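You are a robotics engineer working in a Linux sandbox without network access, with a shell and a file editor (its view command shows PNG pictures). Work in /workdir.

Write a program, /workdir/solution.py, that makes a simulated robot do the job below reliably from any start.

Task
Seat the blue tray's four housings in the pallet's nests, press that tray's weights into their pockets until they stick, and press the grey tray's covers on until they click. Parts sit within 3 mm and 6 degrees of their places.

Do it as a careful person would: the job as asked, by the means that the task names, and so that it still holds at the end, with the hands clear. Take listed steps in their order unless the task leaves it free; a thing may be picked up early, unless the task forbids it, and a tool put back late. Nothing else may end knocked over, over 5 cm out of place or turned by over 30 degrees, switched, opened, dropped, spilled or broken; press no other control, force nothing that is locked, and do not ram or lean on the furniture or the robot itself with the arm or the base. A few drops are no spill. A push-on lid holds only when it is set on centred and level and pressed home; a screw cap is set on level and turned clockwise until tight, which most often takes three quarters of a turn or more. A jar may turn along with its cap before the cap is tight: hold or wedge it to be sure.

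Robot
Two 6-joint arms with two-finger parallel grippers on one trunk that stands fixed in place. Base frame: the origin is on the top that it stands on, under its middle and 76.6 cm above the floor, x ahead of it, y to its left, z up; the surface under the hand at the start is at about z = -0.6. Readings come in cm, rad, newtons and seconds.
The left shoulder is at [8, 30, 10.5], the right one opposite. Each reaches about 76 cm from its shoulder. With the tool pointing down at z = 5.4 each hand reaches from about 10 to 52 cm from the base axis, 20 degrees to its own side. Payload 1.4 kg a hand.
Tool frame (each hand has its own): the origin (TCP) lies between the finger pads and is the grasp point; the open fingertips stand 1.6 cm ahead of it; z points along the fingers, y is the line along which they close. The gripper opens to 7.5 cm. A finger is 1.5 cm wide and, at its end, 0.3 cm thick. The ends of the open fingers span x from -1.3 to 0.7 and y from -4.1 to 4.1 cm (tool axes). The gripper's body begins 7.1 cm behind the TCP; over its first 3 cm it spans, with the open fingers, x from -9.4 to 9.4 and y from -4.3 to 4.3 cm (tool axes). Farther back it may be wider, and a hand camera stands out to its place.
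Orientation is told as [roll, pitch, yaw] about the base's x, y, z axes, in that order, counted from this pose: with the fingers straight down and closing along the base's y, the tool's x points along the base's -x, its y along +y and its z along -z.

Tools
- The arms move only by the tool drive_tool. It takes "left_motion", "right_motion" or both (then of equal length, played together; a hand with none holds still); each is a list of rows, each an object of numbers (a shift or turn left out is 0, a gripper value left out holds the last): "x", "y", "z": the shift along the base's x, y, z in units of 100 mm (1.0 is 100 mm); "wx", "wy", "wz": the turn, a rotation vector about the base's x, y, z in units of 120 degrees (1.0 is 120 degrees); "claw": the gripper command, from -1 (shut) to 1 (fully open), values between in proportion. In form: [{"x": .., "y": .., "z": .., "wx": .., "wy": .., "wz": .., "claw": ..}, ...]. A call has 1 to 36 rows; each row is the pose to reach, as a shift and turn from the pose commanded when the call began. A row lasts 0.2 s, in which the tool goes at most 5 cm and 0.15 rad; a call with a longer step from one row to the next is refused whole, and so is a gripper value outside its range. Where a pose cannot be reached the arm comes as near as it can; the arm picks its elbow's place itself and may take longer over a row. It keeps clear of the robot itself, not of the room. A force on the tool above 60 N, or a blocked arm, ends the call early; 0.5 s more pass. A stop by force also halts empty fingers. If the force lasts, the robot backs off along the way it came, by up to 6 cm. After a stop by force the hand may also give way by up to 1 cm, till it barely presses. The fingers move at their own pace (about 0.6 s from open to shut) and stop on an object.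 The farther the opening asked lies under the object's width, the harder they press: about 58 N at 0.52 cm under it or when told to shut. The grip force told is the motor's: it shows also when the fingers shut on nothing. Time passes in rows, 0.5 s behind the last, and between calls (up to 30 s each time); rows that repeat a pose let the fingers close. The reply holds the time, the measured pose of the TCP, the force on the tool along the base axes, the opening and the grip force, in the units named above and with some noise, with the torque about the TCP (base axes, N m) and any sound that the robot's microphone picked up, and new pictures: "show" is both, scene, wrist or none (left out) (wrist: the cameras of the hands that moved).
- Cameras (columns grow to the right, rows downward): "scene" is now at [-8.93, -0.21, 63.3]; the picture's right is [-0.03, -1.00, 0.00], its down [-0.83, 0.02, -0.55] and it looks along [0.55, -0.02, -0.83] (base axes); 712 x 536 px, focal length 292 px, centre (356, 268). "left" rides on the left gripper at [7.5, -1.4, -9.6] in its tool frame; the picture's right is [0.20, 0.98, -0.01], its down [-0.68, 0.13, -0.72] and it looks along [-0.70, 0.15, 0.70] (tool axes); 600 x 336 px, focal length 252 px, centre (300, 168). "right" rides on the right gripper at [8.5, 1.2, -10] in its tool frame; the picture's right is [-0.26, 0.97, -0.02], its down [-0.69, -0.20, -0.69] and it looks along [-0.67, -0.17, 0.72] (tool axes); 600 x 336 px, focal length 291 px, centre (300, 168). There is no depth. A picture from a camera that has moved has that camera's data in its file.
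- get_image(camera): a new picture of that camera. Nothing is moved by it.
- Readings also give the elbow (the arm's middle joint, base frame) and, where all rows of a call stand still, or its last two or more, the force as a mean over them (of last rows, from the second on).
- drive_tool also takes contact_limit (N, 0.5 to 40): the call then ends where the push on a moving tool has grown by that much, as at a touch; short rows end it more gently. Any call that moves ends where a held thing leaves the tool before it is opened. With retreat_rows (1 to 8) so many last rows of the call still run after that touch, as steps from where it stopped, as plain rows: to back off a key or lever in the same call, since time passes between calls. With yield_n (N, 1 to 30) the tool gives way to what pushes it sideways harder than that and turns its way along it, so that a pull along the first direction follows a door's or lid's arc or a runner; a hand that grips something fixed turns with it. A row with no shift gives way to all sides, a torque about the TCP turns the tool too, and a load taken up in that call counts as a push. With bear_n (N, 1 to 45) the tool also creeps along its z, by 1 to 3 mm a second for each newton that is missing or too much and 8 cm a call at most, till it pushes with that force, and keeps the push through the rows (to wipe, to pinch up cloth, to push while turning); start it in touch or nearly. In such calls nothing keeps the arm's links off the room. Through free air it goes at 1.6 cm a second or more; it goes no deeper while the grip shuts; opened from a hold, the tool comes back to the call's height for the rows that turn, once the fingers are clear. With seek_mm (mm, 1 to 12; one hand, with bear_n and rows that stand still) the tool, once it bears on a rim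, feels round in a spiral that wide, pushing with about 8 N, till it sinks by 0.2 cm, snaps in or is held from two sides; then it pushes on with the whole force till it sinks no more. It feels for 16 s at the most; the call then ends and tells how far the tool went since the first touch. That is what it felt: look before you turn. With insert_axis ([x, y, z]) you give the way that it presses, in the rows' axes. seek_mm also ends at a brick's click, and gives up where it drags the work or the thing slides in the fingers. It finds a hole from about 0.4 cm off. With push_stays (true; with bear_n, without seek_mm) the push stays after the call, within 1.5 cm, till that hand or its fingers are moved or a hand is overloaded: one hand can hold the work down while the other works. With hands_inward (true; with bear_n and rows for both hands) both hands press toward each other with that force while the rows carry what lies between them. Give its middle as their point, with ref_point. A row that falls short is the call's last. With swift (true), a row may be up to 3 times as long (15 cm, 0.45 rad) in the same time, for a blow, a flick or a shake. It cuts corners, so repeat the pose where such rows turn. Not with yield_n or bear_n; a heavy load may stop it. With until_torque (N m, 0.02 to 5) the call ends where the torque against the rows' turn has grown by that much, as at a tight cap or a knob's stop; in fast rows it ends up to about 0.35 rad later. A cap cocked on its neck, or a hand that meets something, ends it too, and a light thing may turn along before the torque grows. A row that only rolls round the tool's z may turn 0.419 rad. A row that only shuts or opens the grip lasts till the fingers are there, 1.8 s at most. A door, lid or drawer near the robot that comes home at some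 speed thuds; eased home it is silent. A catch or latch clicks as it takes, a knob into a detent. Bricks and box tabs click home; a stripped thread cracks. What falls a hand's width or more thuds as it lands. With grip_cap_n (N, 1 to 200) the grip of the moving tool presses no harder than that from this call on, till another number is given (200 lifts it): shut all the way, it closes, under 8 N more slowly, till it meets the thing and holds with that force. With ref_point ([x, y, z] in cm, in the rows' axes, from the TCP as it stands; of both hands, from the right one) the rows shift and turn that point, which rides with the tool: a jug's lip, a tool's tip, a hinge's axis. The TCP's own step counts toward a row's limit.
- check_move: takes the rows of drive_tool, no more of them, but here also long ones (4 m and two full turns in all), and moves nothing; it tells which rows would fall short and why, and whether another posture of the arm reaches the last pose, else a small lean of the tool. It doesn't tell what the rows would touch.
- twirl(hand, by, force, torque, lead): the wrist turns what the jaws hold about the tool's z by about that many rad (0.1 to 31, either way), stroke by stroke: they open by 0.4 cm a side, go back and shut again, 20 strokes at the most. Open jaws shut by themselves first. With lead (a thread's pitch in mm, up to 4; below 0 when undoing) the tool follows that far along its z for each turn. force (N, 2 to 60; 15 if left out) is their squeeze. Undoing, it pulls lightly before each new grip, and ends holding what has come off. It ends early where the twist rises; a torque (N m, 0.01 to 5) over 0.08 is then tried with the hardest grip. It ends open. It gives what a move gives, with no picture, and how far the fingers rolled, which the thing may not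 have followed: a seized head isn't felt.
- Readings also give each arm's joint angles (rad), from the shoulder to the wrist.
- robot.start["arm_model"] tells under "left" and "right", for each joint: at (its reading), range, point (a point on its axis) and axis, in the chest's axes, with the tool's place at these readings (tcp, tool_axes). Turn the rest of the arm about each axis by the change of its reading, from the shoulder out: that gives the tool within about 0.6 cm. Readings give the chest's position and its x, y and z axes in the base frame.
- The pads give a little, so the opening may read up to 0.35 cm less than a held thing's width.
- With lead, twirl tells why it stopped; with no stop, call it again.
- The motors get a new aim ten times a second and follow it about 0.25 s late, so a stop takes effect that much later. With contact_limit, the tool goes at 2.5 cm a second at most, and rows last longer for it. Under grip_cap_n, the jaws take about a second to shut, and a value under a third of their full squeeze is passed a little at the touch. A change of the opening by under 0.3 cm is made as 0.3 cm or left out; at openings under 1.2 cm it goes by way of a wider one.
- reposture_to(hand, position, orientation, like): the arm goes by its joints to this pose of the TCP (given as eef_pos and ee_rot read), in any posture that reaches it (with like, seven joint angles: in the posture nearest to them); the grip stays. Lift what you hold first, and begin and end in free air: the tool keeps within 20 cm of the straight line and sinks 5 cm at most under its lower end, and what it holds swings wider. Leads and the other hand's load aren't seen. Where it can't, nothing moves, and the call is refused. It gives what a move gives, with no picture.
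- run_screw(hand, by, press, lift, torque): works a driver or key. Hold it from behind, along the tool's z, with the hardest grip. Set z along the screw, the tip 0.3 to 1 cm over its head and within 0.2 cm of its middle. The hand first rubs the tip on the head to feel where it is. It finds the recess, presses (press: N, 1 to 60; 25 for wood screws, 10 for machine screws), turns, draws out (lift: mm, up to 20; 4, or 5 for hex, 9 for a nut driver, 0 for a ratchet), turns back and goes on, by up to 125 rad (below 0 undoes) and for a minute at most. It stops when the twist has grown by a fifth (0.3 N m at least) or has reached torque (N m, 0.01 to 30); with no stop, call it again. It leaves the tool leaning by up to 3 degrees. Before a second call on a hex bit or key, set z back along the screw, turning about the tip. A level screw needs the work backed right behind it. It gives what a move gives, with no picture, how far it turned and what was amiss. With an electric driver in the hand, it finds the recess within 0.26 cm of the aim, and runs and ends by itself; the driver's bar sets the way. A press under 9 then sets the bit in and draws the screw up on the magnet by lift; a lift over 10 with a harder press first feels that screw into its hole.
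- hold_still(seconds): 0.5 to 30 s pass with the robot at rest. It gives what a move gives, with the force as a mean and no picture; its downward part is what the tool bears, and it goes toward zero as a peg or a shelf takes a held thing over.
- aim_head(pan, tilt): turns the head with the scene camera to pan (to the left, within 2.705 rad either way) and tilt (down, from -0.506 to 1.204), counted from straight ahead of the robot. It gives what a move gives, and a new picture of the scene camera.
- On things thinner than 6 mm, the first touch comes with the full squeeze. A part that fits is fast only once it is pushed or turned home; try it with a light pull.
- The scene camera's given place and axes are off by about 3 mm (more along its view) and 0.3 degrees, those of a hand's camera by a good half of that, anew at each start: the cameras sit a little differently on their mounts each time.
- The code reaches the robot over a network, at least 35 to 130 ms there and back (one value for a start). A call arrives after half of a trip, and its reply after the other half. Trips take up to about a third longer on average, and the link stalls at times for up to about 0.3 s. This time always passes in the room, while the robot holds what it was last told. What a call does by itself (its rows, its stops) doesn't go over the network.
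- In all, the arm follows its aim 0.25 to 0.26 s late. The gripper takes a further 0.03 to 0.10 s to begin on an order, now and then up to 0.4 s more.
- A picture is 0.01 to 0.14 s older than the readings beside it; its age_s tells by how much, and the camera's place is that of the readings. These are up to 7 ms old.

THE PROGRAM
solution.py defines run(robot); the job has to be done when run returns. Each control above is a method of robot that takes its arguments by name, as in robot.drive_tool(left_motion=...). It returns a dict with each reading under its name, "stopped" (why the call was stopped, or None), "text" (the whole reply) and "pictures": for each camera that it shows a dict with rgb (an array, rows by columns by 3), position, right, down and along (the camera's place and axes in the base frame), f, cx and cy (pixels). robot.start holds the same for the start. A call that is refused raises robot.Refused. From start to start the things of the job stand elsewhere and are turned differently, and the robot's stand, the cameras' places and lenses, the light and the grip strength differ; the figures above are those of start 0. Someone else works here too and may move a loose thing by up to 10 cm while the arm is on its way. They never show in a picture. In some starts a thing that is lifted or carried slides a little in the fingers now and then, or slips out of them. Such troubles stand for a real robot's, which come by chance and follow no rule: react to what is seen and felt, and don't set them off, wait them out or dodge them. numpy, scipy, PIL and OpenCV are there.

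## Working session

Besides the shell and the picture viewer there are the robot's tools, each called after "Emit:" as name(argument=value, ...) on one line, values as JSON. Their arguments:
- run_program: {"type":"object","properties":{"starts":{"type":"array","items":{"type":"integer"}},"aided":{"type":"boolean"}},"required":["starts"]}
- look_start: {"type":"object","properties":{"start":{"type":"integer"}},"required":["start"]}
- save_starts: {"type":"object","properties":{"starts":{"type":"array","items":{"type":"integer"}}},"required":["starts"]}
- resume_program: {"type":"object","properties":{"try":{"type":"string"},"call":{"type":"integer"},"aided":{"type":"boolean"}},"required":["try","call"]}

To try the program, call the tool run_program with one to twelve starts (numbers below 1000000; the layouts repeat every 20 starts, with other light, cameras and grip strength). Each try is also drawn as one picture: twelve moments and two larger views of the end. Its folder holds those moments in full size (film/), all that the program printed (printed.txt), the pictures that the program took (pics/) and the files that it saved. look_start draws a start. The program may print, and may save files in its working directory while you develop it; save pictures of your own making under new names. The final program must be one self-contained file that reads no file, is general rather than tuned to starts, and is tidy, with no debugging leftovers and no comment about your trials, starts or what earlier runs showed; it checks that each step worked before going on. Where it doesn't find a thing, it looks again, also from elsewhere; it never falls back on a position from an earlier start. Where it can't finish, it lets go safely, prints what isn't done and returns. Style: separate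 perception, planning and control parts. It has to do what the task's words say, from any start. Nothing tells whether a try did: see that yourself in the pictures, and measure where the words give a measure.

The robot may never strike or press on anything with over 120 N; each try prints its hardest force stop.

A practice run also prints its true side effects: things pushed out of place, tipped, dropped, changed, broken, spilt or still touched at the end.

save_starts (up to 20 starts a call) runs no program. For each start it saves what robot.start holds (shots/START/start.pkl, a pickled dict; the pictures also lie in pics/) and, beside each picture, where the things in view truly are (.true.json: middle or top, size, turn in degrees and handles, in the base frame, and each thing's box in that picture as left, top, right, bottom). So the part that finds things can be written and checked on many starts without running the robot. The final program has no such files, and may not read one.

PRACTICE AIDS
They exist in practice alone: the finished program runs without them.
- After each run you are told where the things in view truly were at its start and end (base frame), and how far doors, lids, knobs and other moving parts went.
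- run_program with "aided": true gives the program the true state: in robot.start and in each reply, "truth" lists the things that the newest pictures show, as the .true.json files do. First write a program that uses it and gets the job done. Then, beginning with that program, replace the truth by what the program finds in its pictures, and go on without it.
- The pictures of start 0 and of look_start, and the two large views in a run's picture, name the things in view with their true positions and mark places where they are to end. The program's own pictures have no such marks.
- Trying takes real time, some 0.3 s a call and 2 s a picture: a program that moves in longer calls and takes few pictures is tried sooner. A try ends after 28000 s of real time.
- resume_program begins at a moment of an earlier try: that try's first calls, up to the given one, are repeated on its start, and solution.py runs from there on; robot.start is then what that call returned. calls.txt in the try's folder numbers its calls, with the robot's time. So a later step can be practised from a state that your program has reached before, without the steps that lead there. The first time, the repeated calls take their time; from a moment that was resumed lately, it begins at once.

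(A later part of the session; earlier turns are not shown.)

```bash
cd /workdir && wc -l src/*.py dev/harness.py && cat src/a_geometry.py src/b_shapes.py
```

```text
  136 src/a_geometry.py
  147 src/b_shapes.py
  220 src/c_vision.py
  267 src/d_world.py
  213 src/e_planning.py
  316 src/f_control.py
   73 dev/harness.py
 1372 total
"""Seats four speaker housings in a pallet and fits their weights and covers.

Lengths are in cm, angles in rad, and poses are 4 x 4 matrices (or stacks of them).
"""
import itertools
from dataclasses import dataclass

import cv2
import numpy as np
from scipy import ndimage
from scipy.linalg import block_diag
from scipy.optimize import linear_sum_assignment
from scipy.spatial.transform import Rotation

# =============================================================================
# Geometry
# =============================================================================

DEG = np.pi / 180
UP = np.array([0.0, 0.0, 1.0])
FLAT = np.array([1.0, 1.0, 0.0])


def norm(vectors):
    return np.linalg.norm(vectors, axis=-1)


def unit(vectors):
    return vectors / np.maximum(norm(vectors), 1e-9)[..., None]


def rot(vector):
    return Rotation.from_rotvec(vector).as_matrix()


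def rotvec(pose):
    return Rotation.from_matrix(pose[..., :3, :3]).as_rotvec()


def orthonormal(matrix):
    u, _, vt = np.linalg.svd(np.array(matrix, float))
    return u @ vt


def frame(place=(0, 0, 0), axes=np.eye(3)):
    pose = np.zeros(np.broadcast_shapes(np.shape(place)[:-1], axes.shape[:-2]) + (4, 4))
    pose[..., :3, :3], pose[..., :3, 3], pose[..., 3, 3] = axes, place, 1
    return pose


def level(place, yaw=0.0):
    return frame(place, rot(np.multiply.outer(yaw, UP)))


def origin(pose):
    return pose[..., :3, 3]


def inv(pose):
    return np.linalg.inv(pose)


def apply(pose, points):
    return np.asarray(points) @ pose[..., :3, :3].swapaxes(-1, -2) + pose[..., None, :3, 3]


def shifted(pose, shift):
    return frame(origin(pose) + shift, pose[..., :3, :3])


def twist(six):
    """The pose given by a shift and a rotation vector."""
    return frame(six[..., :3], rot(six[..., 3:]))


def untwist(pose):
    return np.concatenate([origin(pose), rotvec(pose)], -1)


def yaw_of(pose):
    return np.arctan2(pose[..., 1, 0], pose[..., 0, 0])


def tilt_of(pose):
    return np.arccos(np.clip(abs(pose[..., 2, 2]), 0, 1))


def apart(a, b):
    """The distance of two poses as seen from above."""
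    return norm((origin(a) - origin(b)) * FLAT)


class Chain:
    """The kinematics of one arm as its motors see it."""
    JOINTS = [0, 1, 3, 4, 5, 6]

    def __init__(self, start, hand):
        model, chest = start["arm_model"][hand], np.array(start["chest position"])
        self.home = np.array(model["at"])[self.JOINTS]
        self.low, self.high = np.array(model["range"])[self.JOINTS].T
        self.points = np.array(model["point"])[self.JOINTS] + chest
        self.axes = unit(np.array(model["axis"], float)[self.JOINTS])
        self.tool = frame(model["tcp"] + chest, orthonormal(model["tool_axes"]).T)

    def forward(self, joints):
        """The tool's pose, and how it shifts and turns with each joint."""
        turns = rot(((joints - self.home)[..., None] * self.axes).reshape(-1, 3)).reshape(joints.shape + (3, 3))
        links = frame(self.points, turns) @ frame(-self.points)
        for k in range(1, 6):
            links[..., k, :, :] = links[..., k - 1, :, :] @ links[..., k, :, :]
        tool = links[..., 5, :, :] @ self.tool
        axes = (links[..., :3, :3] @ self.axes[..., None])[..., 0]
        levers = origin(tool)[..., None, :] - origin(links @ frame(self.points))
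        return tool, np.concatenate([np.cross(axes, levers), axes], -1)

    def inverse(self, tool, joints=None):
        """The joint angles for tool poses, and how far they stay inside their ranges (below 0: no way)."""
        if joints is None:
            x, y, _ = np.moveaxis(origin(tool) - self.points[0], -1, 0)
            joints = np.broadcast_to(self.home, tool.shape[:-2] + (6,)).copy()
            joints[..., 0] = np.arctan2(y, x)
            upright, slopes = self.forward(joints)
            joints[..., 5] += (rotvec(tool @ inv(upright)) * slopes[..., 5, 3:]).sum(-1)
        scale = np.repeat([1.0, 20.0], 3)
        for _ in range(30):
            reached, slopes = self.forward(joints)
            error = np.concatenate([origin(tool) - origin(reached), rotvec(tool @ inv(reached))], -1) * scale
            if abs(error).max() < 1e-3:
                break
            slopes = slopes * scale
            step = np.linalg.solve(slopes @ slopes.swapaxes(-1, -2) + 0.1 * np.eye(6), slopes @ error[..., None])[..., 0]
            joints = joints + step / np.maximum(1, abs(step).max(-1, keepdims=True) / 0.4)
        margin = np.minimum(joints - self.low, self.high - joints).min(-1)
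        return joints, np.where(norm(error) < 0.05, margin, -1.0)


# =============================================================================
# Shapes of the parts and of the fingers
# =============================================================================

# What the inner side of an edge looks like against the outer side. BAND is the
# housing's rim: a narrow grey strip with black inside it.
DARK, LIGHT, COOL, WARM, BAND = np.eye(5)
BAND_WIDTH = 0.16
NEAR, ALL, FAR = 1, 0, -1
OVAL, SQUARE = 2.245, 12.0


@dataclass
class Outline:
    """Points on edges that run counter-clockwise, and from which side they show."""
    points: np.ndarray
    tangents: np.ndarray
    cues: np.ndarray
    sides: np.ndarray

    def __len__(self):
        return len(self.points)

    def __getitem__(self, which):
        return Outline(*(field[which] for field in vars(self).values()))

    def moved(self, shift):
        return Outline(self.points + shift, self.tangents, self.cues, self.sides)

    def thinned(self, count):
        return self[np.unique(np.linspace(0, len(self) - 1, count).astype(int))]

    def shown_to(self, eye):
        facing = (np.cross(self.tangents, UP) * unit(eye - self.points)).sum(-1)
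        return self.sides * (facing - 0.05) >= 0


def joined(*outlines):
    return Outline(*map(np.concatenate, zip(*(vars(each).values() for each in outlines))))


def oval(a, b, z, cue=DARK, side=ALL, count=80):
    angles = (np.arange(count) + 0.5) * 2 * np.pi / count
    circle = np.c_[np.cos(angles), np.sin(angles)]
    points = circle * [a, b] / np.linalg.norm(circle, OVAL, axis=1, keepdims=True)
    points = np.c_[points, np.full(count, z)]
    tangents = unit(np.roll(points, -1, 0) - np.roll(points, 1, 0))
    return Outline(points, tangents, np.tile(cue, (count, 1)), np.full(count, side))


def polyline(corners, step, cue, side=ALL):
    corners, pieces = np.array(corners, float), []
    for a, b in zip(corners, corners[1:]):
        count = max(3, round(norm(b - a) / step))
        pieces.append(Outline(np.linspace(a, b, count + 2)[1:-1], np.tile(unit(b - a), (count, 1)),
                              np.tile(cue, (count, 1)), np.full(count, side)))
    return joined(*pieces)


def oblong(a, b, z, step, cue, side=ALL):
    return polyline([(a, b, z), (-a, b, z), (-a, -b, z), (a, -b, z), (a, b, z)], step, cue, side)


def within(points, a, b, power=OVAL):
    return abs(points[..., 0] / a) ** power + abs(points[..., 1] / b) ** power < 1


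@dataclass(eq=False)
class Shape:
    """A thing's form. Its origin lies in the middle of its main edge, x along its length."""
    name: str
    outline: Outline
    slices: list                # level sections (half length, half width, z), the widest first
    foot: float                 # how far it reaches below the origin
    top: float = 0.0            # and above it
    rest: float = 0.0           # the origin's usual height over the table
    hollow: float = 0.0         # how deep one can look into it
    power: float = OVAL
    middles: tuple = ((0, 0, 0),)
    from_afar: Outline = None   # what shows of it when its fine edges don't

    def hides(self, points, eye):
        """Which of the points it keeps from the eye (all in its own frame)."""
        hidden = np.zeros(len(points), bool)
        rays = (eye - points) / np.maximum(eye[2] - points[:, 2:], 1e-3)
        for middle in self.middles:
            ends = points - middle
            behind = np.any([(ends[:, 2] < z - 0.3)
                             & within(ends + rays * (z - ends[:, 2:]), a + 0.15, b + 0.15, self.power)
                             for a, b, z in self.slices], axis=0)
            in_hollow = ((ends[:, 2] > -self.hollow) & within(ends, 4.9, 3.85)
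                         & within(ends - rays * ends[:, 2:], 4.9, 3.85))
            hidden |= behind & ~in_hollow
        return hidden

    def contains(self, points, gap):
        """Which of the points lie in its body or within a gap of its sides."""
        (a, b, z), inside = self.slices[0], False
        for middle in self.middles:
            ends = points - middle
            in_hollow = (ends[..., 2] > -self.hollow) & within(ends, a - 0.5 - gap, b - 0.5 - gap)
            inside = inside | (within(ends, a + gap, b + gap, self.power) & (ends[..., 2] < z) & ~in_hollow)
        return inside


NESTS = tuple((x, y, 0) for x in (-6.25, 6.25) for y in (-5.25, 5.25))
NEST = joined(oval(5.86, 4.80, -0.09, LIGHT + WARM, count=48), oval(5.285, 4.23, 0, DARK, count=48),
              oval(3.835, 2.78, -1.365, COOL, count=48))
PALLET = Shape("pallet", joined(*map(NEST.moved, NESTS), oblong(12.58, 10.53, -1.44, 1.4, LIGHT)),
               [(5.85, 4.8, 0)], foot=2.55, rest=2.55, hollow=1.5, middles=NESTS)
HOUSING = Shape("housing", oval(5.205, 4.147, 0, BAND, count=120),
                [(5.3, 4.25, 0), (5.3, 4.25, -1.9), (4.4, 3.4, -3.0)], foot=3.6, rest=4.4, hollow=2.1,
                from_afar=joined(oval(5.2, 4.15, 0, DARK, FAR), oval(5.05, 4.0, -1.8, DARK, NEAR)))
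WEIGHT = Shape("weight", joined(oblong(2.205, 1.105, 0, 0.22, LIGHT + WARM, FAR),
                                oblong(2.2, 1.1, -0.04, 0.22, LIGHT + WARM, NEAR)),
               [(2.2, 1.1, 0)], foot=0.5, rest=2.08, power=SQUARE)
COVER = Shape("cover", joined(oval(5.32, 4.265, 0, LIGHT, FAR), oval(5.335, 4.28, -0.07, LIGHT, NEAR),
                              oval(2.945, 1.895, 0.23, DARK, count=48)),
              [(5.35, 4.3, 0.1), (5.1, 4.05, -0.85), (1.15, 1.15, 0.9)], foot=0.85, top=0.9, rest=1.21)

# Where each part's origin belongs: over its nest's top, or over its housing's rim.
SEAT_HEIGHT = {HOUSING: 2.25, WEIGHT: -1.5, COVER: 0.25}

FULLY_OPEN = 7.5
FINGERTIP = np.array([0.05, 0.0, 1.55])
# A finger's sections in the tool frame: z, x from, x to, thickness.
FINGER_SECTIONS = ((1.55, -0.45, 0.65, 0.26), (-1.22, -2.9, 0.67, 0.74),
                   (-5.6, -4.0, 0.69, 2.56), (-7.5, -4.0, 0.69, 2.6))


def open_fingers():
    """The outline that the fully open fingers show to the hand's camera."""
    corners = np.array([(-3.0, 0.08, -1.35), (-0.45, 0.01, 1.51), (0.55, 0.02, 1.55), (0.65, 0.26, 1.55),
                        (0.667, 0.742, -1.22), (0.686, 2.557, -5.6)]) + [0, FULLY_OPEN / 2, 0]
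    return joined(polyline(corners[::-1], 0.3, DARK), polyline(corners * [1, -1, 1], 0.3, DARK))


def gripper_blocks(opening):
    """The gripper as convex blocks, each given by its corners in the tool frame."""
    blocks = [list(itertools.product((-9.4, 0.3), (-4.6, 4.6), (-6.9, -9.0)))]
    for side in (-1, 1):
        for pair in zip(FINGER_SECTIONS, FINGER_SECTIONS[1:]):
            blocks.append([(x, side * (opening / 2 + y), z)
                           for z, x0, x1, thick in pair for x in (x0, x1) for y in (0, thick)])
    return np.array(blocks)
```

```bash
cd /workdir && cat src/c_vision.py
```

```text
# =============================================================================
# Perception: edges in one picture
# =============================================================================

class Picture:
    """A camera picture, with the means to find edges of a given kind in it."""
    DIRECTIONS = 16

    def __init__(self, data):
        self.rgb = cv2.GaussianBlur(np.asarray(data["rgb"], np.float32), (0, 0), 0.6)
        self.size = np.array(self.rgb.shape[1::-1])
        self.focal = data["f"]
        self.centre = np.array([data["cx"], data["cy"]]) - 0.5
        self.told = frame(data["position"], orthonormal([data["right"], data["down"], data["along"]]).T)
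        self.blocked = np.zeros(self.rgb.shape[:2], np.uint8)
        self._gaps = None

    def pixels(self, points):
        return points[..., :2] / np.maximum(points[..., 2:], 0.5) * self.focal + self.centre

    def at(self, image, pixels):
        where = np.clip(pixels + 0.5, 0, self.size - 1).astype(int)
        return image[where[..., 1], where[..., 0]]

    def shows(self, pixels):
        return ((pixels > 3) & (pixels < self.size - 4)).all(-1) & (self.at(self.blocked, pixels) == 0)

    def block_out(self, blocks):
        self.blocked[:] = 0
        for corners in self.pixels(blocks):
            cv2.fillConvexPoly(self.blocked, cv2.convexHull(np.round(corners).astype(np.int32)), 1)
        self.blocked = cv2.dilate(self.blocked, np.ones((9, 9), np.uint8))

    def trace(self, pose, outline):
        """An outline's pixels, their outward normals, and how they shift with a twist of its pose."""
        points = apply(pose, outline.points)
        depth = np.maximum(points[:, 2], 0.5)
        slope = np.zeros((len(points), 2, 3))
        slope[:, 0, 0] = slope[:, 1, 1] = self.focal / depth
        slope[:, :, 2] = -points[:, :2] * (self.focal / depth ** 2)[:, None]
        slope = slope @ pose[:3, :3]
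        normals = unit((slope @ outline.tangents[..., None])[..., 0])[:, ::-1] * [-1, 1]
        turning = np.cross(outline.points[:, None], slope)
        return self.pixels(points), normals, np.concatenate([slope, turning], 2)

    def edge_gaps(self, pixels, normals, cues):
        """How far each pixel lies from an edge of its direction and kind."""
        if self._gaps is None:
            self._gaps = np.array(list(self._gap_maps()))
        count = self.DIRECTIONS
        direction = np.round(np.arctan2(normals[..., 1], normals[..., 0]) * count / (2 * np.pi)).astype(int)
        x, y = np.moveaxis(np.clip(pixels + 0.5, 0, self.size - 1).astype(int), -1, 0)
        kinds = cues.argmax(1) % 4, (4 - cues[:, ::-1].argmax(1)) % 4
        return np.minimum(*(self._gaps[kind // 2 * count + (direction + kind * count // 2) % count, y, x]
                            for kind in kinds))

    def _gap_maps(self):
        smooth = cv2.GaussianBlur(self.rgb, (0, 0), 0.7)
        light = smooth.mean(2)
        for channel in (light, smooth[..., 0] - smooth[..., 2]):
            gx, gy = (cv2.Sobel(channel, cv2.CV_32F, *way) / (light + 40) * 1250 for way in ((1, 0), (0, 1)))
            rows, columns = np.nonzero(
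                cv2.Canny(gx.astype(np.int16), gy.astype(np.int16), 120, 200, L2gradient=True))
            angles = np.arctan2(gy[rows, columns], gx[rows, columns])
            for direction in np.arange(self.DIRECTIONS) * 2 * np.pi / self.DIRECTIONS:
                alike = np.cos(angles - direction) > 0.88
                free = np.ones(light.shape, np.uint8)
                free[rows[alike], columns[alike]] = 0
                yield cv2.distanceTransform(free, cv2.DIST_L2, 3)

    def nearest_edges(self, pixels, normals, cues, widths, reach):
        """The offset along each normal to the likeliest edge of its kind, and that edge's strength."""
        offsets = np.arange(-reach - 0.5, reach + 0.6, 0.5)

        def colours(beyond):
            grid = pixels[:, None] + (offsets + np.reshape(beyond, (-1, 1)))[..., None] * normals[:, None]
            along = normals[:, None, ::-1] * [1, -1]
            return np.mean([cv2.remap(self.rgb, (grid + k * along).astype(np.float32), None, cv2.INTER_CUBIC,
                                      borderMode=cv2.BORDER_REPLICATE) for k in (-1.5, 0, 1.5)], axis=0)

        if cues[0] @ BAND:
            response = band_response(lambda beyond: colours(beyond).mean(2), widths)
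        else:
            response = step_response(colours(-0.5), colours(0.5), cues)
        before, here, after = response[:, :-2], response[:, 1:-1], response[:, 2:]
        offsets = offsets[1:-1]
        merit = ((here >= before) & (here > after)) * here / (here + 0.08) * np.exp(-0.5 * (offsets / reach) ** 2)
        best = np.arange(len(pixels)), merit.argmax(1)
        found = merit[best] > 0
        fine = 0.25 * (after - before)[best] / np.maximum((2 * here - before - after)[best], 1e-6)
        return offsets[best[1]] + fine * found, here[best] * found

    def balanced(self):
        """The colours without the camera's cast, with white at about 1."""
        colours = self.rgb.reshape(-1, 3)
        light = colours.mean(1)
        pale = colours[(light >= np.median(light)) & (colours.max(1) < 250) & (np.ptp(colours, axis=1) < 0.25 * light)]
        cast = np.median(pale / pale.mean(1, keepdims=True), axis=0) if len(pale) else 1
        return self.rgb / cast / np.percentile(light, 97)


def step_response(inner, outer, cues):
    def warmth(colours):
        return (colours[..., 0] - colours[..., 2]) / (colours.mean(2) + 40)

    light = inner.mean(2)
    lighter = (outer.mean(2) - light) / ((light.max(1) + light.min(1))[:, None] / 2 + 40)
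    warmer = warmth(outer) - warmth(inner)
    return norm(np.maximum(np.stack([lighter, -lighter, warmer, -warmer], 2), 0) * cues[:, None, :4])


def band_response(light, widths):
    """Matches the two steps on either side of a grey band; the band's own shade is fitted, too."""
    half = widths / 2
    inside, outside = light(-half - 2), light(half + 2)
    inner_step, outer_step = light(0.5 - half) - light(-0.5 - half), light(half + 0.5) - light(half - 0.5)
    overlap = np.exp(-(widths[:, None] / 2) ** 2)
    scale = (inside.min(1) + outside.max(1))[:, None] / 2 + 50
    responses = []
    for shade in np.median(inside.min(1)) + np.geomspace(15, 120, 10):
        rise, onward = np.maximum(shade - inside, 5), outside - shade
        size = np.sqrt(rise ** 2 + onward ** 2 + 2 * rise * onward * overlap + 1)
        responses.append(np.maximum(rise * inner_step + onward * outer_step, 0) / size / scale)
    return max(responses, key=lambda response: response.max(1).sum())


@dataclass
class Fit:
    pose: np.ndarray            # in the camera's frame
    covariance: np.ndarray
    support: float              # the share of the outline that lies on edges


def rough_twist(picture, outline, pose, covariance):
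    """Searches the likely twists of a pose, ever more finely, for one that puts the outline on edges."""
    outline = outline.thinned(120)
    pixels, normals, slope = picture.trace(pose, outline)
    basis = np.linalg.cholesky(covariance)
    _, sizes, modes = np.linalg.svd((slope @ basis).reshape(-1, 6), full_matrices=False)
    basis, sizes = basis @ modes.T, sizes / np.sqrt(len(outline)) + 1e-6
    if sizes[0] < 0.7:
        return np.zeros(6)
    shifts = (slope @ basis).reshape(-1, 6).T
    chance = np.random.default_rng(0)
    trials = chance.normal(size=(int(np.clip(250 * sizes[0], 500, 5000)), 6))
    trials *= np.where(sizes > 0.4 * sizes[0], 1.4, 0.8)
    for tolerance in np.geomspace(max(2.5, sizes[0] / 2), 2, 4 + int(2 * np.sqrt(sizes[0]))):
        moved = pixels + (trials @ shifts).reshape(len(trials), -1, 2)
        misses = np.minimum(picture.edge_gaps(moved, normals, outline.cues) / tolerance, 1)
        cost = np.where(picture.shows(moved), misses, 0.7).mean(1) + 0.004 * norm(trials) ** 2
        best = trials[np.argsort(cost)[:40]]
        scatter = chance.normal(size=(480, 6)) * np.minimum(0.6, 0.25 * tolerance / sizes)
        trials = np.r_[best, np.repeat(best, 12, 0) + scatter]
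    return basis @ best[0]


def fit_outline(picture, outline, pose, covariance):
    """Fits an outline that is expected at a pose. A seventh unknown lets all its edges swell alike."""
    prior = np.linalg.inv(block_diag(covariance, 0.15 ** 2))
    change = np.r_[rough_twist(picture, outline, pose, covariance), 0]
    for reach, slack in ((3.5, 2.0), (3, 1.2), (2.5, 0.8), (2, 0.7)):
        pixels, normals, slope = picture.trace(pose @ twist(change[:6]), outline)
        across = np.c_[(normals[:, None] @ slope)[:, 0], np.ones(len(outline))]
        widths = BAND_WIDTH * abs((across[:, :3] * np.cross(outline.tangents, UP)).sum(1))
        offsets, strengths = picture.nearest_edges(pixels, normals, outline.cues, widths, reach)
        offsets = offsets - change[6]
        shown = picture.shows(pixels)
        trust = shown * strengths ** 2 / (strengths ** 2 + 0.02 ** 2)
        step = np.zeros(7)
        for _ in range(4):
            weights = trust / (1 + ((offsets - across @ step) / slack) ** 2) ** 2 / 0.5 ** 2
            knowledge = across.T @ (across * weights[:, None]) + prior
            step = np.linalg.solve(knowledge, across.T @ (weights * offsets) - prior @ change)
        change = np.r_[untwist(twist(change[:6]) @ twist(step[:6])), change[6] + step[6]]
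    on_edge = (abs(offsets - across @ step) < 1) & (trust > 0.4)
    support = on_edge.sum() / max(shown.sum(), 0.8 * len(outline))
    return Fit(pose @ twist(change[:6]), np.linalg.inv(knowledge)[:6, :6], support)


def sweep(picture, camera, outline, places):
    """Tries an outline at many level poses; yields those that match, the best first."""
    outline, view = outline.thinned(110), inv(camera)
    yaws = np.arange(-90, 90, 9) * DEG
    costs = np.ones((len(yaws), len(places)))
    middles = apply(view, places)[:, None].astype(np.float32)
    for cost, yaw in zip(costs, yaws):
        axes = (view @ level((0, 0, 0), yaw))[:3, :3].T
        points = middles + (outline.points @ axes).astype(np.float32)
        pixels = picture.pixels(points)
        normals = (picture.pixels(points + 0.1 * outline.tangents @ axes) - pixels)[..., ::-1] * [-1, 1]
        tolerance = np.maximum(2.5, 0.6 * picture.focal / middles[..., 2])
        misses = np.minimum(picture.edge_gaps(pixels, normals, outline.cues) / tolerance, 1)
        shown = outline.sides * (middles[:, 0] @ (np.cross(outline.tangents, UP) @ axes).T) <= 0
        cost[:] = (np.where(picture.shows(pixels), misses, 0.8) * shown).sum(1) / shown.sum(1)
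    while costs.size and costs.min() < 0.7:
        turn, best = np.unravel_index(costs.argmin(), costs.shape)
        yield level(places[best], yaws[turn])
        costs[:, norm(places - places[best]) < 2] = 1


def colour_masks(picture):
    """For each shape, where the picture has its colour and where it has that of its tray."""
    colours = picture.balanced()
    red, green, blue = np.moveaxis(colours, 2, 0)
    light = colours.mean(2)
    is_blue = (blue > 1.2 * green) & (blue > 1.4 * red) & (blue > 0.12)
    is_grey = np.ptp(colours, axis=2) < 0.22 * light
    is_beige = (red > 1.05 * blue) & (red > 0.9 * green) & (light > 0.45)
    own = {PALLET: is_beige, HOUSING: (light < 0.3) & (np.ptp(colours, axis=2) < 0.07),
           WEIGHT: (light > 0.35) & (np.ptp(colours, axis=2) < 0.35 * light), COVER: is_grey & (light > 0.65)}
    return own, {HOUSING: is_blue, WEIGHT: is_blue, COVER: is_grey & (light > 0.15)}


def share_of(mask, picture, points):
    """The share of the points in view (in the camera's frame, along the last axis) that fall on a mask."""
    pixels = picture.pixels(points)
    shown = picture.shows(pixels)
    return (picture.at(mask, pixels) & shown).sum(-1) / np.maximum(shown.sum(-1), 0.6 * shown.shape[-1])
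```

```bash
cd /workdir && cat src/d_world.py
```

```text
# =============================================================================
# Perception: where things are, and how the arms' readings err
# =============================================================================

def spread(across, up, tilt, turn):
    """Standard deviations of a pose: two in cm, two in degrees."""
    return np.array([across, across, up, tilt * DEG, tilt * DEG, turn * DEG])


FIT_NOISE = spread(0.015, 0.015, 0.25, 0.15)
CREEP = spread(0.01, 0.002, 0.02, 0.05)
NUDGED = spread(0.5, 0.15, 3, 7)
SEEN = 0.6


class Belief:
    """One Gaussian over all that is unknown (an iterated Kalman filter)."""

    def __init__(self):
        self.mean, self.covariance = np.zeros(0), np.zeros((0, 0))

    def add(self, sigmas):
        slot = len(self.mean) + np.arange(len(sigmas))
        self.mean, self.covariance = np.pad(self.mean, (0, len(slot))), np.pad(self.covariance, (0, len(slot)))
        self.loosen(slot, sigmas)
        return slot

    def loosen(self, slot, sigmas):
        self.covariance[slot, slot] += np.square(sigmas)

    def renew(self, slot, sigmas, kept=0.0):
        """Forgets a slot's values, all but a share that is kept."""
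        kept = np.broadcast_to(kept, slot.shape)
        self.mean[slot] *= kept
        self.covariance[slot] *= kept[:, None]
        self.covariance[:, slot] *= kept
        self.loosen(slot, sigmas * np.sqrt(1 - kept ** 2))

    def expect(self, model):
        """The pose that a model gives, its slope against the unknowns, and its covariance."""
        poses = model(self.mean + np.eye(len(self.mean) + 1, len(self.mean), -1) * 1e-5)
        slope = untwist(inv(poses[0]) @ poses[1:]).T / 1e-5
        return poses[0], slope, slope @ self.covariance @ slope.T + np.diag(FIT_NOISE ** 2)

    def absorb(self, model, fit):
        before = self.mean
        for _ in range(3):
            pose, slope, expected = self.expect(model)
            gain = np.linalg.solve(expected, slope @ self.covariance).T
            self.mean = before + gain @ (untwist(inv(pose) @ fit.pose) + slope @ (self.mean - before))
        kept = np.eye(len(before)) - gain @ slope
        self.covariance = (kept @ self.covariance @ kept.T
                           + gain @ (fit.covariance + np.diag(FIT_NOISE ** 2)) @ gain.T)


class Located:
    """Something whose pose follows from the belief."""

    def __init__(self, belief):
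        self.belief = belief

    def pose_for(self, values):
        raise NotImplementedError

    @property
    def pose(self):
        return self.pose_for(self.belief.mean)


class Table(Located):
    def __init__(self, belief):
        super().__init__(belief)
        self.slot = belief.add([0.7])

    def pose_for(self, values):
        return frame((values[..., self.slot] - 0.5) * UP)


class Tool(Located):
    """An arm's true tool pose: the read one, put right for offsets, sag and play in the joints."""
    PLAY = np.array([0.002, 0.0015, 0.0015, 0.003, 0.003, 0.003])

    def __init__(self, belief, chain):
        super().__init__(belief)
        self.chain, self.joints, self.reading, self.opening = chain, chain.home, chain.tool, FULLY_OPEN
        self.offset = belief.add([0.01, 0.025, 0.02, 0.06, 0.04, 0.06])
        self.sag = belief.add([1e-5, 2e-4, 4e-4, 1e-3, 7e-4, 1e-4])
        self.base = belief.add([0.4, 0.4, 0.4, 0.006, 0.016, 0.006])
        self.play = belief.add(self.PLAY)

    def read(self, reading, opening):
        joints = self.chain.inverse(reading)[0]
        self.belief.renew(self.play, self.PLAY, 0.98 * np.exp(-abs(joints - self.joints) / 0.004))
        self.joints, self.reading, self.opening = joints, reading, opening

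    def _bent(self, joints, values, play):
        levers = self.chain.forward(joints)[1][..., 2]
        return self.chain.forward(joints + values[..., self.offset] + values[..., self.sag] * levers + play)[0]

    def _base(self, values):
        bent_home = self._bent(self.chain.home, values, 0)
        return frame(origin(self.chain.tool)) @ twist(values[..., self.base]) @ frame(-origin(bent_home))

    def pose_for(self, values):
        return self._base(values) @ self._bent(self.joints, values, values[..., self.play])

    def joints_for(self, poses):
        """The joint readings that bring the tool to true poses, and their margin to the limits."""
        values = self.belief.mean
        bent, margin = self.chain.inverse(inv(self._base(values)) @ poses)
        joints = unsagged = bent - values[self.offset] - values[self.play]
        for _ in range(2):
            joints = unsagged - values[self.sag] * self.chain.forward(joints)[1][..., 2]
        room = np.minimum(joints - self.chain.low, self.chain.high - joints).min(-1)
        return joints, np.where(margin > -1, room, -1.0)

    def reading_for(self, pose):
        joints, margin = self.joints_for(pose)
        return self.chain.forward(joints)[0] if margin > -1 else pose @ inv(self.pose) @ self.reading


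class Attached(Located):
    """Something that sits on, in or is held by a parent."""

    def __init__(self, belief, parent, anchor, sigmas):
        super().__init__(belief)
        self.parent, self.anchor, self.slot = parent, anchor, belief.add(sigmas)

    def pose_for(self, values):
        own = self.anchor @ twist(values[..., self.slot])
        return self.parent.pose_for(values) @ own if self.parent else own


class Camera(Attached):
    def __init__(self, belief, tool, sigmas):
        super().__init__(belief, tool, np.eye(4), sigmas)
        self.picture = None

    def take(self, data):
        self.picture = Picture(data)
        self.anchor = self.picture.told
        if self.parent:
            self.anchor = inv(self.parent.reading) @ self.anchor
            self.picture.block_out(apply(inv(self.pose) @ self.parent.pose, gripper_blocks(self.parent.opening)))

    def outline_of(self, shape):
        return shape.outline if self.parent else shape.from_afar or shape.outline


class Thing(Attached):
    def __init__(self, belief, shape, parent, pose, sigmas):
        super().__init__(belief, parent, inv(parent.pose) @ pose, sigmas)
        self.shape = shape

    def put(self, parent, pose, sigmas):
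        self.parent, self.anchor = parent, inv(parent.pose) @ pose
        self.belief.renew(self.slot, sigmas)

    def loosen(self, sigmas):
        self.belief.loosen(self.slot, sigmas)


class World:
    """What the cameras have shown so far."""

    def __init__(self, start):
        self.belief = Belief()
        self.table = Table(self.belief)
        self.tools = {hand: Tool(self.belief, Chain(start, hand)) for hand in ("left", "right")}
        self.cameras = {hand: Camera(self.belief, tool, spread(0.1, 0.2, 0.15, 0.15))
                        for hand, tool in self.tools.items()}
        self.cameras["scene"] = Camera(self.belief, None, spread(0.2, 0.4, 0.3, 0.3))
        self.things = []

    def add(self, shape, pose, sigmas):
        self.things.append(Thing(self.belief, shape, self.table, pose, sigmas))
        return self.things[-1]

    def all(self, shape):
        return [thing for thing in self.things if thing.shape is shape]

    def visible_outline(self, camera, thing):
        """The stretch of a thing's outline that the camera's last picture should show well, or None."""
        picture, lens, pose, outline = camera.picture, camera.pose, thing.pose, camera.outline_of(thing.shape)
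        eye = origin(inv(pose) @ lens)
        outline = outline[outline.shown_to(eye)]
        points = apply(inv(lens) @ pose, outline.points)
        shown = picture.shows(picture.pixels(points)) & (points[:, 2] > 3) & (unit(eye - outline.points)[:, 2] > 0.4)
        for other in self.things:
            if shown.any():
                into = inv(other.pose)
                shown &= ~other.shape.hides(apply(into @ pose, outline.points), origin(into @ lens))
        enough = 0.06 if thing.shape is PALLET else 0.3
        return outline[shown] if shown.mean() > enough else None

    def _measure(self, camera, target, outline, slack=None, support=SEEN):
        def model(values):
            return inv(camera.pose_for(values)) @ target.pose_for(values)

        pose, _, covariance = self.belief.expect(model)
        if slack is not None:
            covariance = covariance + np.diag(slack ** 2)
        fit = fit_outline(camera.picture, outline, pose, covariance)
        change = untwist(inv(pose) @ fit.pose)
        surprise = change @ np.linalg.solve(covariance, change)
        note("fit", target, len(outline), fit.support, surprise, change, slack is not None)  # DEV
        if fit.support < support or surprise > 30:
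            return False
        if slack is not None:
            target.loosen(slack)
        self.belief.absorb(model, fit)
        return True

    def measure(self, camera, thing, slack=None, support=SEEN):
        """Looks for a thing at its expected place, give or take a slack, and learns from it if it is there."""
        outline = self.visible_outline(camera, thing)
        return outline is not None and self._measure(camera, thing, outline, slack, support)

    def measure_fingers(self, camera):
        return self._measure(camera, camera.parent, open_fingers())

    def observe(self, camera):
        """Learns from the camera's last picture. Returns the things seen, and those that it misses."""
        def prominence(thing):
            outline = self.visible_outline(camera, thing)
            return len(outline) / norm(origin(thing.pose) - origin(camera.pose)) if outline else 0

        for thing in self.things:
            thing.loosen(CREEP)
        ranks = {thing: prominence(thing) for thing in self.things}
        due = sorted(filter(ranks.get, ranks), key=lambda thing: (thing.parent is not camera.parent, -ranks[thing]))
        missed = [thing for thing in due if not self.measure(camera, thing)]
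        missed = [thing for thing in missed if not self.measure(camera, thing, NUDGED)]
        return set(due) - set(missed), set(missed)

    def search(self, camera, shape, near, radius, height=None, on_tray=False):
        """Yields poses near a place where the last picture shows something like the shape."""
        picture, view = camera.picture, inv(camera.pose)
        own, tray = colour_masks(picture)
        a, b, _ = shape.slices[0]
        steps = np.arange(-radius, radius, 0.3 if shape is WEIGHT else 0.45)
        places = np.stack(np.meshgrid(steps, steps, 0.0), -1).reshape(-1, 3)
        places = places[norm(places) < radius] + near * FLAT + origin(self.table.pose) + (height or shape.rest) * UP

        def share(mask, ring):
            return share_of(mask, picture, apply(view, places)[:, None] + ring.points @ view[:3, :3].T)

        inner = 0.6 if shape is WEIGHT else 0.85
        places = places[share(own[shape], joined(*map(oval(inner * a, inner * b, 0, count=12).moved, shape.middles))) > 0.55]
        if on_tray:
            places = places[share(tray[shape], oval(a + 1.2, b + 1.2, -0.6 * shape.foot, count=24)) > (0.2 if shape is HOUSING else 0.5)]
        yield from sweep(picture, camera.pose, camera.outline_of(shape), places)

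    def discover(self, camera, shape, wanted, near, radius, on_tray=False):
        """Adds up to so many things of a shape that the last picture shows and that weren't known."""
        found = []
        for pose in itertools.islice(self.search(camera, shape, near, radius, on_tray=on_tray), 12):
            if len(found) < wanted and all(apart(pose, other.pose) > 1.6 * shape.slices[0][1] for other in self.all(shape)):
                thing = self.add(shape, pose, spread(0.5, 0.05, 0.05 if shape is PALLET else 0.7, 8))
                if self.measure(camera, thing, support=0.75):
                    thing.loosen(spread(0.1, 0, 0, 4 if shape is HOUSING else 1))
                    found.append(thing)
                else:
                    self.things.remove(thing)
        return found
```

```bash
cd /workdir && cat src/e_planning.py
```

```text
# =============================================================================
# Planning: grasps, pairings and routes
# =============================================================================

FINGERS_DOWN = np.diag([-1.0, 1.0, -1.0])
HALF_TURNS = level((0, 0, 0), np.array([0, np.pi]))
NO_WAY = 1000.0
LEANS = (0, 6, -6, 12, -12, 18, -18, 24, -24)


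def tool_pose(tip, yaw, lean=0):
    """The tool with its fingertips at a point, turned about the vertical and leaning about its closing line."""
    return frame(tip, rot(UP * yaw * DEG) @ rot([0, -lean * DEG, 0]) @ FINGERS_DOWN) @ frame(-FINGERTIP)


@dataclass
class Grasp:
    pose: np.ndarray            # of the tool, in the part's frame
    width: float
    opening: float              # on the way in and out
    cost: float


def grasps_from(options):
    return [Grasp(tool_pose(tip, yaw, lean), width, opening, cost + (lean / 10) ** 2)
            for tip, yaw, width, opening, cost in options for lean in LEANS]


GRASPS = {
    HOUSING: grasps_from([((0, y, -1.5), yaw, 0.35, 2.2, 0) for y in (-4.1, 4.1) for yaw in (0, 180)]),
    WEIGHT: grasps_from([((0, 0, -0.32), yaw, 2.2, 3.1, 0) for yaw in (0, 180)]
                        + [((0, 0, -0.32), yaw, 4.4, 5.3, 2) for yaw in (90, -90)]),
    COVER: grasps_from([((0, 0, 0.25), yaw, 2.25, 3.2, 0) for yaw in range(0, 360, 15)]),
}
PRESSES = grasps_from([((0, 0, 0), yaw, 0, 0, 0) for yaw in range(0, 360, 15)])


class Station:
    """One nest, and the parts that are done there."""

    def __init__(self, pallet, nest):
        self.pallet, self.nest, self.parts = pallet, np.array(nest), {}

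    def seat(self, shape):
        if shape is HOUSING:
            return Seat(self.pallet, frame(self.nest + SEAT_HEIGHT[shape] * UP), self)
        return Seat(self.parts[HOUSING], frame(SEAT_HEIGHT[shape] * UP), self)


@dataclass
class Seat:
    """A place for a part: at a station, or (without one) a spot to put it down on the way."""
    parent: Located
    anchor: np.ndarray
    station: Station = None

    @property
    def pose(self):
        return self.parent.pose @ self.anchor

    def offset(self, part):
        """How a part lies against this seat: sideways and upward in cm, tilt and turn in degrees."""
        local = inv(self.pose) @ part.pose
        turn = (yaw_of(local) / DEG + 90) % 180 - 90
        return np.array([norm(origin(local) * FLAT), local[2, 3], tilt_of(local) / DEG, abs(turn)])


def in_steps(poses, step):
    """The way through the poses, without the first, in steps that one row can make."""
    way = []
    for a, b in zip(poses, poses[1:]):
        shift, turn = origin(b) - origin(a), rotvec(b @ inv(a))
        count = int(max(norm(shift) / step, norm(turn) / 0.14)) + 1
        shares = np.arange(1, count + 1)[:, None] / count
        way.extend(frame(origin(a) + shares * shift, rot(shares * turn) @ a[:3, :3]))
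    return way


def within_reach(chain, poses):
    """The poses, each leaning outward as far as the wrist's range asks for."""
    for _ in range(12):
        joints, margin = chain.inverse(poses)
        excess = np.where(margin > -1, np.clip(joints[:, 3] - chain.high[3] + 0.035, 0, 0.2), 0.2)
        if excess.max() < 0.01:
            break
        axes = unit(np.cross(origin(poses) - chain.points[0], UP))
        poses = frame(origin(poses), rot(axes * 0.55 * excess[:, None]) @ poses[:, :3, :3])
    return poses


class Planner:
    RELAY_COST = 3.0

    def __init__(self, world):
        self.world = world
        self.leaflet = None
        self.cleared = []       # spots on the tray from which a housing has gone

    def keep_clear_behind(self, pallet):
        """The leaflet leans backward behind the pallet and the covers: the hands stay out of that wedge."""
        self.leaflet = pallet.pose @ frame((13.5, 13.0, -PALLET.foot), rot([0, 35 * DEG, 0]))

    def fouls(self, poses, opening):
        """For each tool pose, whether the gripper would come near the leaflet."""
        if self.leaflet is None:
            return np.zeros(len(poses), bool)
        corners = np.r_[gripper_blocks(opening).reshape(-1, 3), [(11, -4, -9), (11, 4, -9)]]
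        x, y, _ = np.moveaxis(apply(inv(self.leaflet) @ poses, corners), -1, 0)
        return ((x > 0) & (y < 0) & (y > -50)).any(-1)

    def crowding(self, poses, openings, ignored):
        """For each tool pose, how much of the fingers would lie in or close to other things (0 to 1)."""
        points = np.array([[(x, side * (opening / 2 + out), z) for side in (-1, 1)
                            for z, far, out in ((1.55, -0.45, 0.26), (0.2, -1.6, 0.5), (-1.2, -2.9, 0.75), (-3, -4, 1.5))
                            for x in (far, 0.7)] for opening in openings])
        points = apply(poses, points)
        hits = np.zeros(len(poses))
        for thing in self.world.things:
            if thing not in ignored:
                local = apply(inv(thing.pose), points)
                hits += np.mean([thing.shape.contains(local, gap).any(-1) for gap in (-0.5, -0.2, 0, 0.2)], axis=0)
        return hits

    def costs(self, tool, place, grasps, ignored):
        """How awkward each grasp is on a part at that place."""
        poses = place @ np.array([grasp.pose for grasp in grasps])
        joints, margin = tool.joints_for(shifted(poses, UP))
        cost = (np.maximum(0.2 - margin, 0) * 10) ** 2 + 0.2 * joints[:, 5] ** 2
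        cost += 8 * self.crowding(poses, [grasp.opening for grasp in grasps], ignored) + 15 * self.fouls(poses, 3)
        return np.where(margin > 0.03, cost, NO_WAY)

    def taking_costs(self, tool, shape, pose, part):
        return self.costs(tool, pose, GRASPS[shape], [part]) + [grasp.cost for grasp in GRASPS[shape]]

    def putting_costs(self, tool, shape, seat, parts):
        return np.array([self.costs(tool, seat.pose @ turn, GRASPS[shape], parts) for turn in HALF_TURNS])

    def best_grasp(self, tool, part, seat):
        """The cost of the best way for a tool to bring a part to a seat, its grasp, and the seat turned to suit."""
        cost = self.taking_costs(tool, part.shape, part.pose, part) + self.putting_costs(tool, part.shape, seat, [part])
        turn, best = np.unravel_index(cost.argmin(), cost.shape)
        return cost.min(), GRASPS[part.shape][best], Seat(seat.parent, seat.anchor @ HALF_TURNS[turn], seat.station)

    def best_press(self, tool, place, part):
        """The tool pose, against a part, with which it is best pressed on at that place; None if there is none."""
        poses = np.array([press.pose for press in PRESSES])
        cost = self.costs(tool, place, PRESSES, [part]) + [press.cost for press in PRESSES]
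        cost += 3 * norm(rotvec(inv(tool.pose) @ place @ poses))
        return poses[cost.argmin()] if cost.min() < NO_WAY else None

    def free_spots(self, shape):
        spots = [Seat(self.world.table, level(place + shape.foot * UP, yaw * DEG))
                 for place in self.cleared for yaw in (-45, 0, 45)]
        lying = [thing for thing in self.world.things if not isinstance(thing.parent, Tool)]
        return [spot for spot in spots if all(
            apart(spot.pose, thing.pose) > shape.slices[0][0] + thing.shape.slices[0][0] for thing in lying)]

    def next_move(self, shape, parts, seats):
        """Pairs parts with seats, and returns the hand, part and seat of the move to make first, or None."""
        hands, tools = zip(*self.world.tools.items())
        spots = self.free_spots(shape)
        sources = [(part.pose, part) for part in parts] + [(spot.pose, None) for spot in spots]
        taking = np.array([[self.taking_costs(tool, shape, *source) for source in sources] for tool in tools])
        putting = np.array([[self.putting_costs(tool, shape, seat, parts).min(0) for seat in seats + spots]
                            for tool in tools])
        by_hand = (taking[:, :, None] + putting[:, None]).min(-1)
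        by_hand[hands.index("left" if shape is COVER else "right")] += 1.0
        single, p, s = by_hand.min(0), len(parts), len(seats)
        relayed = single[:p, s:, None] + single[None, p:, :s] + self.RELAY_COST
        ways = np.concatenate([single[:p, None, :s], relayed], 1)
        lengths = np.array([[apart(part.pose, seat.pose) for seat in seats] for part in parts])
        cost = ways.min(1) - 100 * (lengths < 5)
        pairs = [pair for pair in zip(*linear_sum_assignment(cost + (lengths / 50) ** 2)) if cost[pair] < NO_WAY / 2]
        if not pairs:
            return None
        stock = frame(np.mean([origin(part.pose) for part in parts], axis=0))
        i, j = min(pairs, key=lambda pair: cost[pair] - 0.3 * apart(stock, seats[pair[1]].pose))
        way = ways[i, :, j].argmin()
        goal = s + way - 1 if way else j
        return hands[by_hand[:, i, goal].argmin()], parts[i], (seats + spots)[goal]

    def safe_height(self, tool, goal):
        """How high the tool has to go between here and the goal to pass over everything with its load."""
        load = [thing for thing in self.world.things if thing.parent is tool]
        hanging = max([FINGERTIP[2]] + [tool.pose[2, 3] - thing.pose[2, 3] + thing.shape.foot for thing in load])
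        width = max([2.0] + [apart(tool.pose, thing.pose) + thing.shape.slices[0][0] for thing in load])
        way = frame(np.linspace(origin(tool.pose), origin(goal), 20))
        tops = [thing.pose[2, 3] + thing.shape.top + 5 * np.sin(tilt_of(thing.pose)) for thing in self.world.things
                if thing not in load and apart(way, thing.pose).min() < width + 10]
        return max(tops + [self.world.table.pose[2, 3] + PALLET.foot]) + hanging + 1.3

    def route(self, tool, goal, height):
        """The tool's readings on a way up to a height, round the arm's base and down to the goal."""
        chain, ends = tool.chain, np.array([tool.pose, goal])
        lifts = np.maximum(height - ends[:, 2, 3], 0)[:, None] * UP
        ends = within_reach(chain, np.array([tool.reading, tool.reading_for(goal)]))
        tops = within_reach(chain, shifted(ends, lifts))
        joints = chain.inverse(tops)[0]
        count = int(max(apart(*tops) / 3.2, norm(rotvec(inv(tops[0]) @ tops[1])) / 0.125,
                        abs(joints[1] - joints[0]).max() / 0.18)) + 2
        shares = np.linspace(0, 1, count)[:, None]
        axes = chain.forward(joints[0] + shares * (joints[1] - joints[0]))[0][:, :3, :3]
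        x, y, z = (origin(tops) - chain.points[0]).T
        polar = np.c_[np.hypot(x, y), np.arctan2(y, x), z]
        radius, angle, z = (polar[0] + shares * (polar[1] - polar[0])).T
        arcs = []
        for inward in (0, 3, 6, 9):
            nearer = radius - inward * np.minimum(1, 1.5 * np.sin(np.pi * shares[:, 0]))
            arcs.append(frame(np.c_[nearer * np.cos(angle), nearer * np.sin(angle), z] + chain.points[0], axes))
        arc = min(arcs, key=lambda poses: self.fouls(poses @ inv(tool.reading) @ tool.pose, tool.opening).sum())
        return [ends[0], *within_reach(chain, arc), ends[1]]
```

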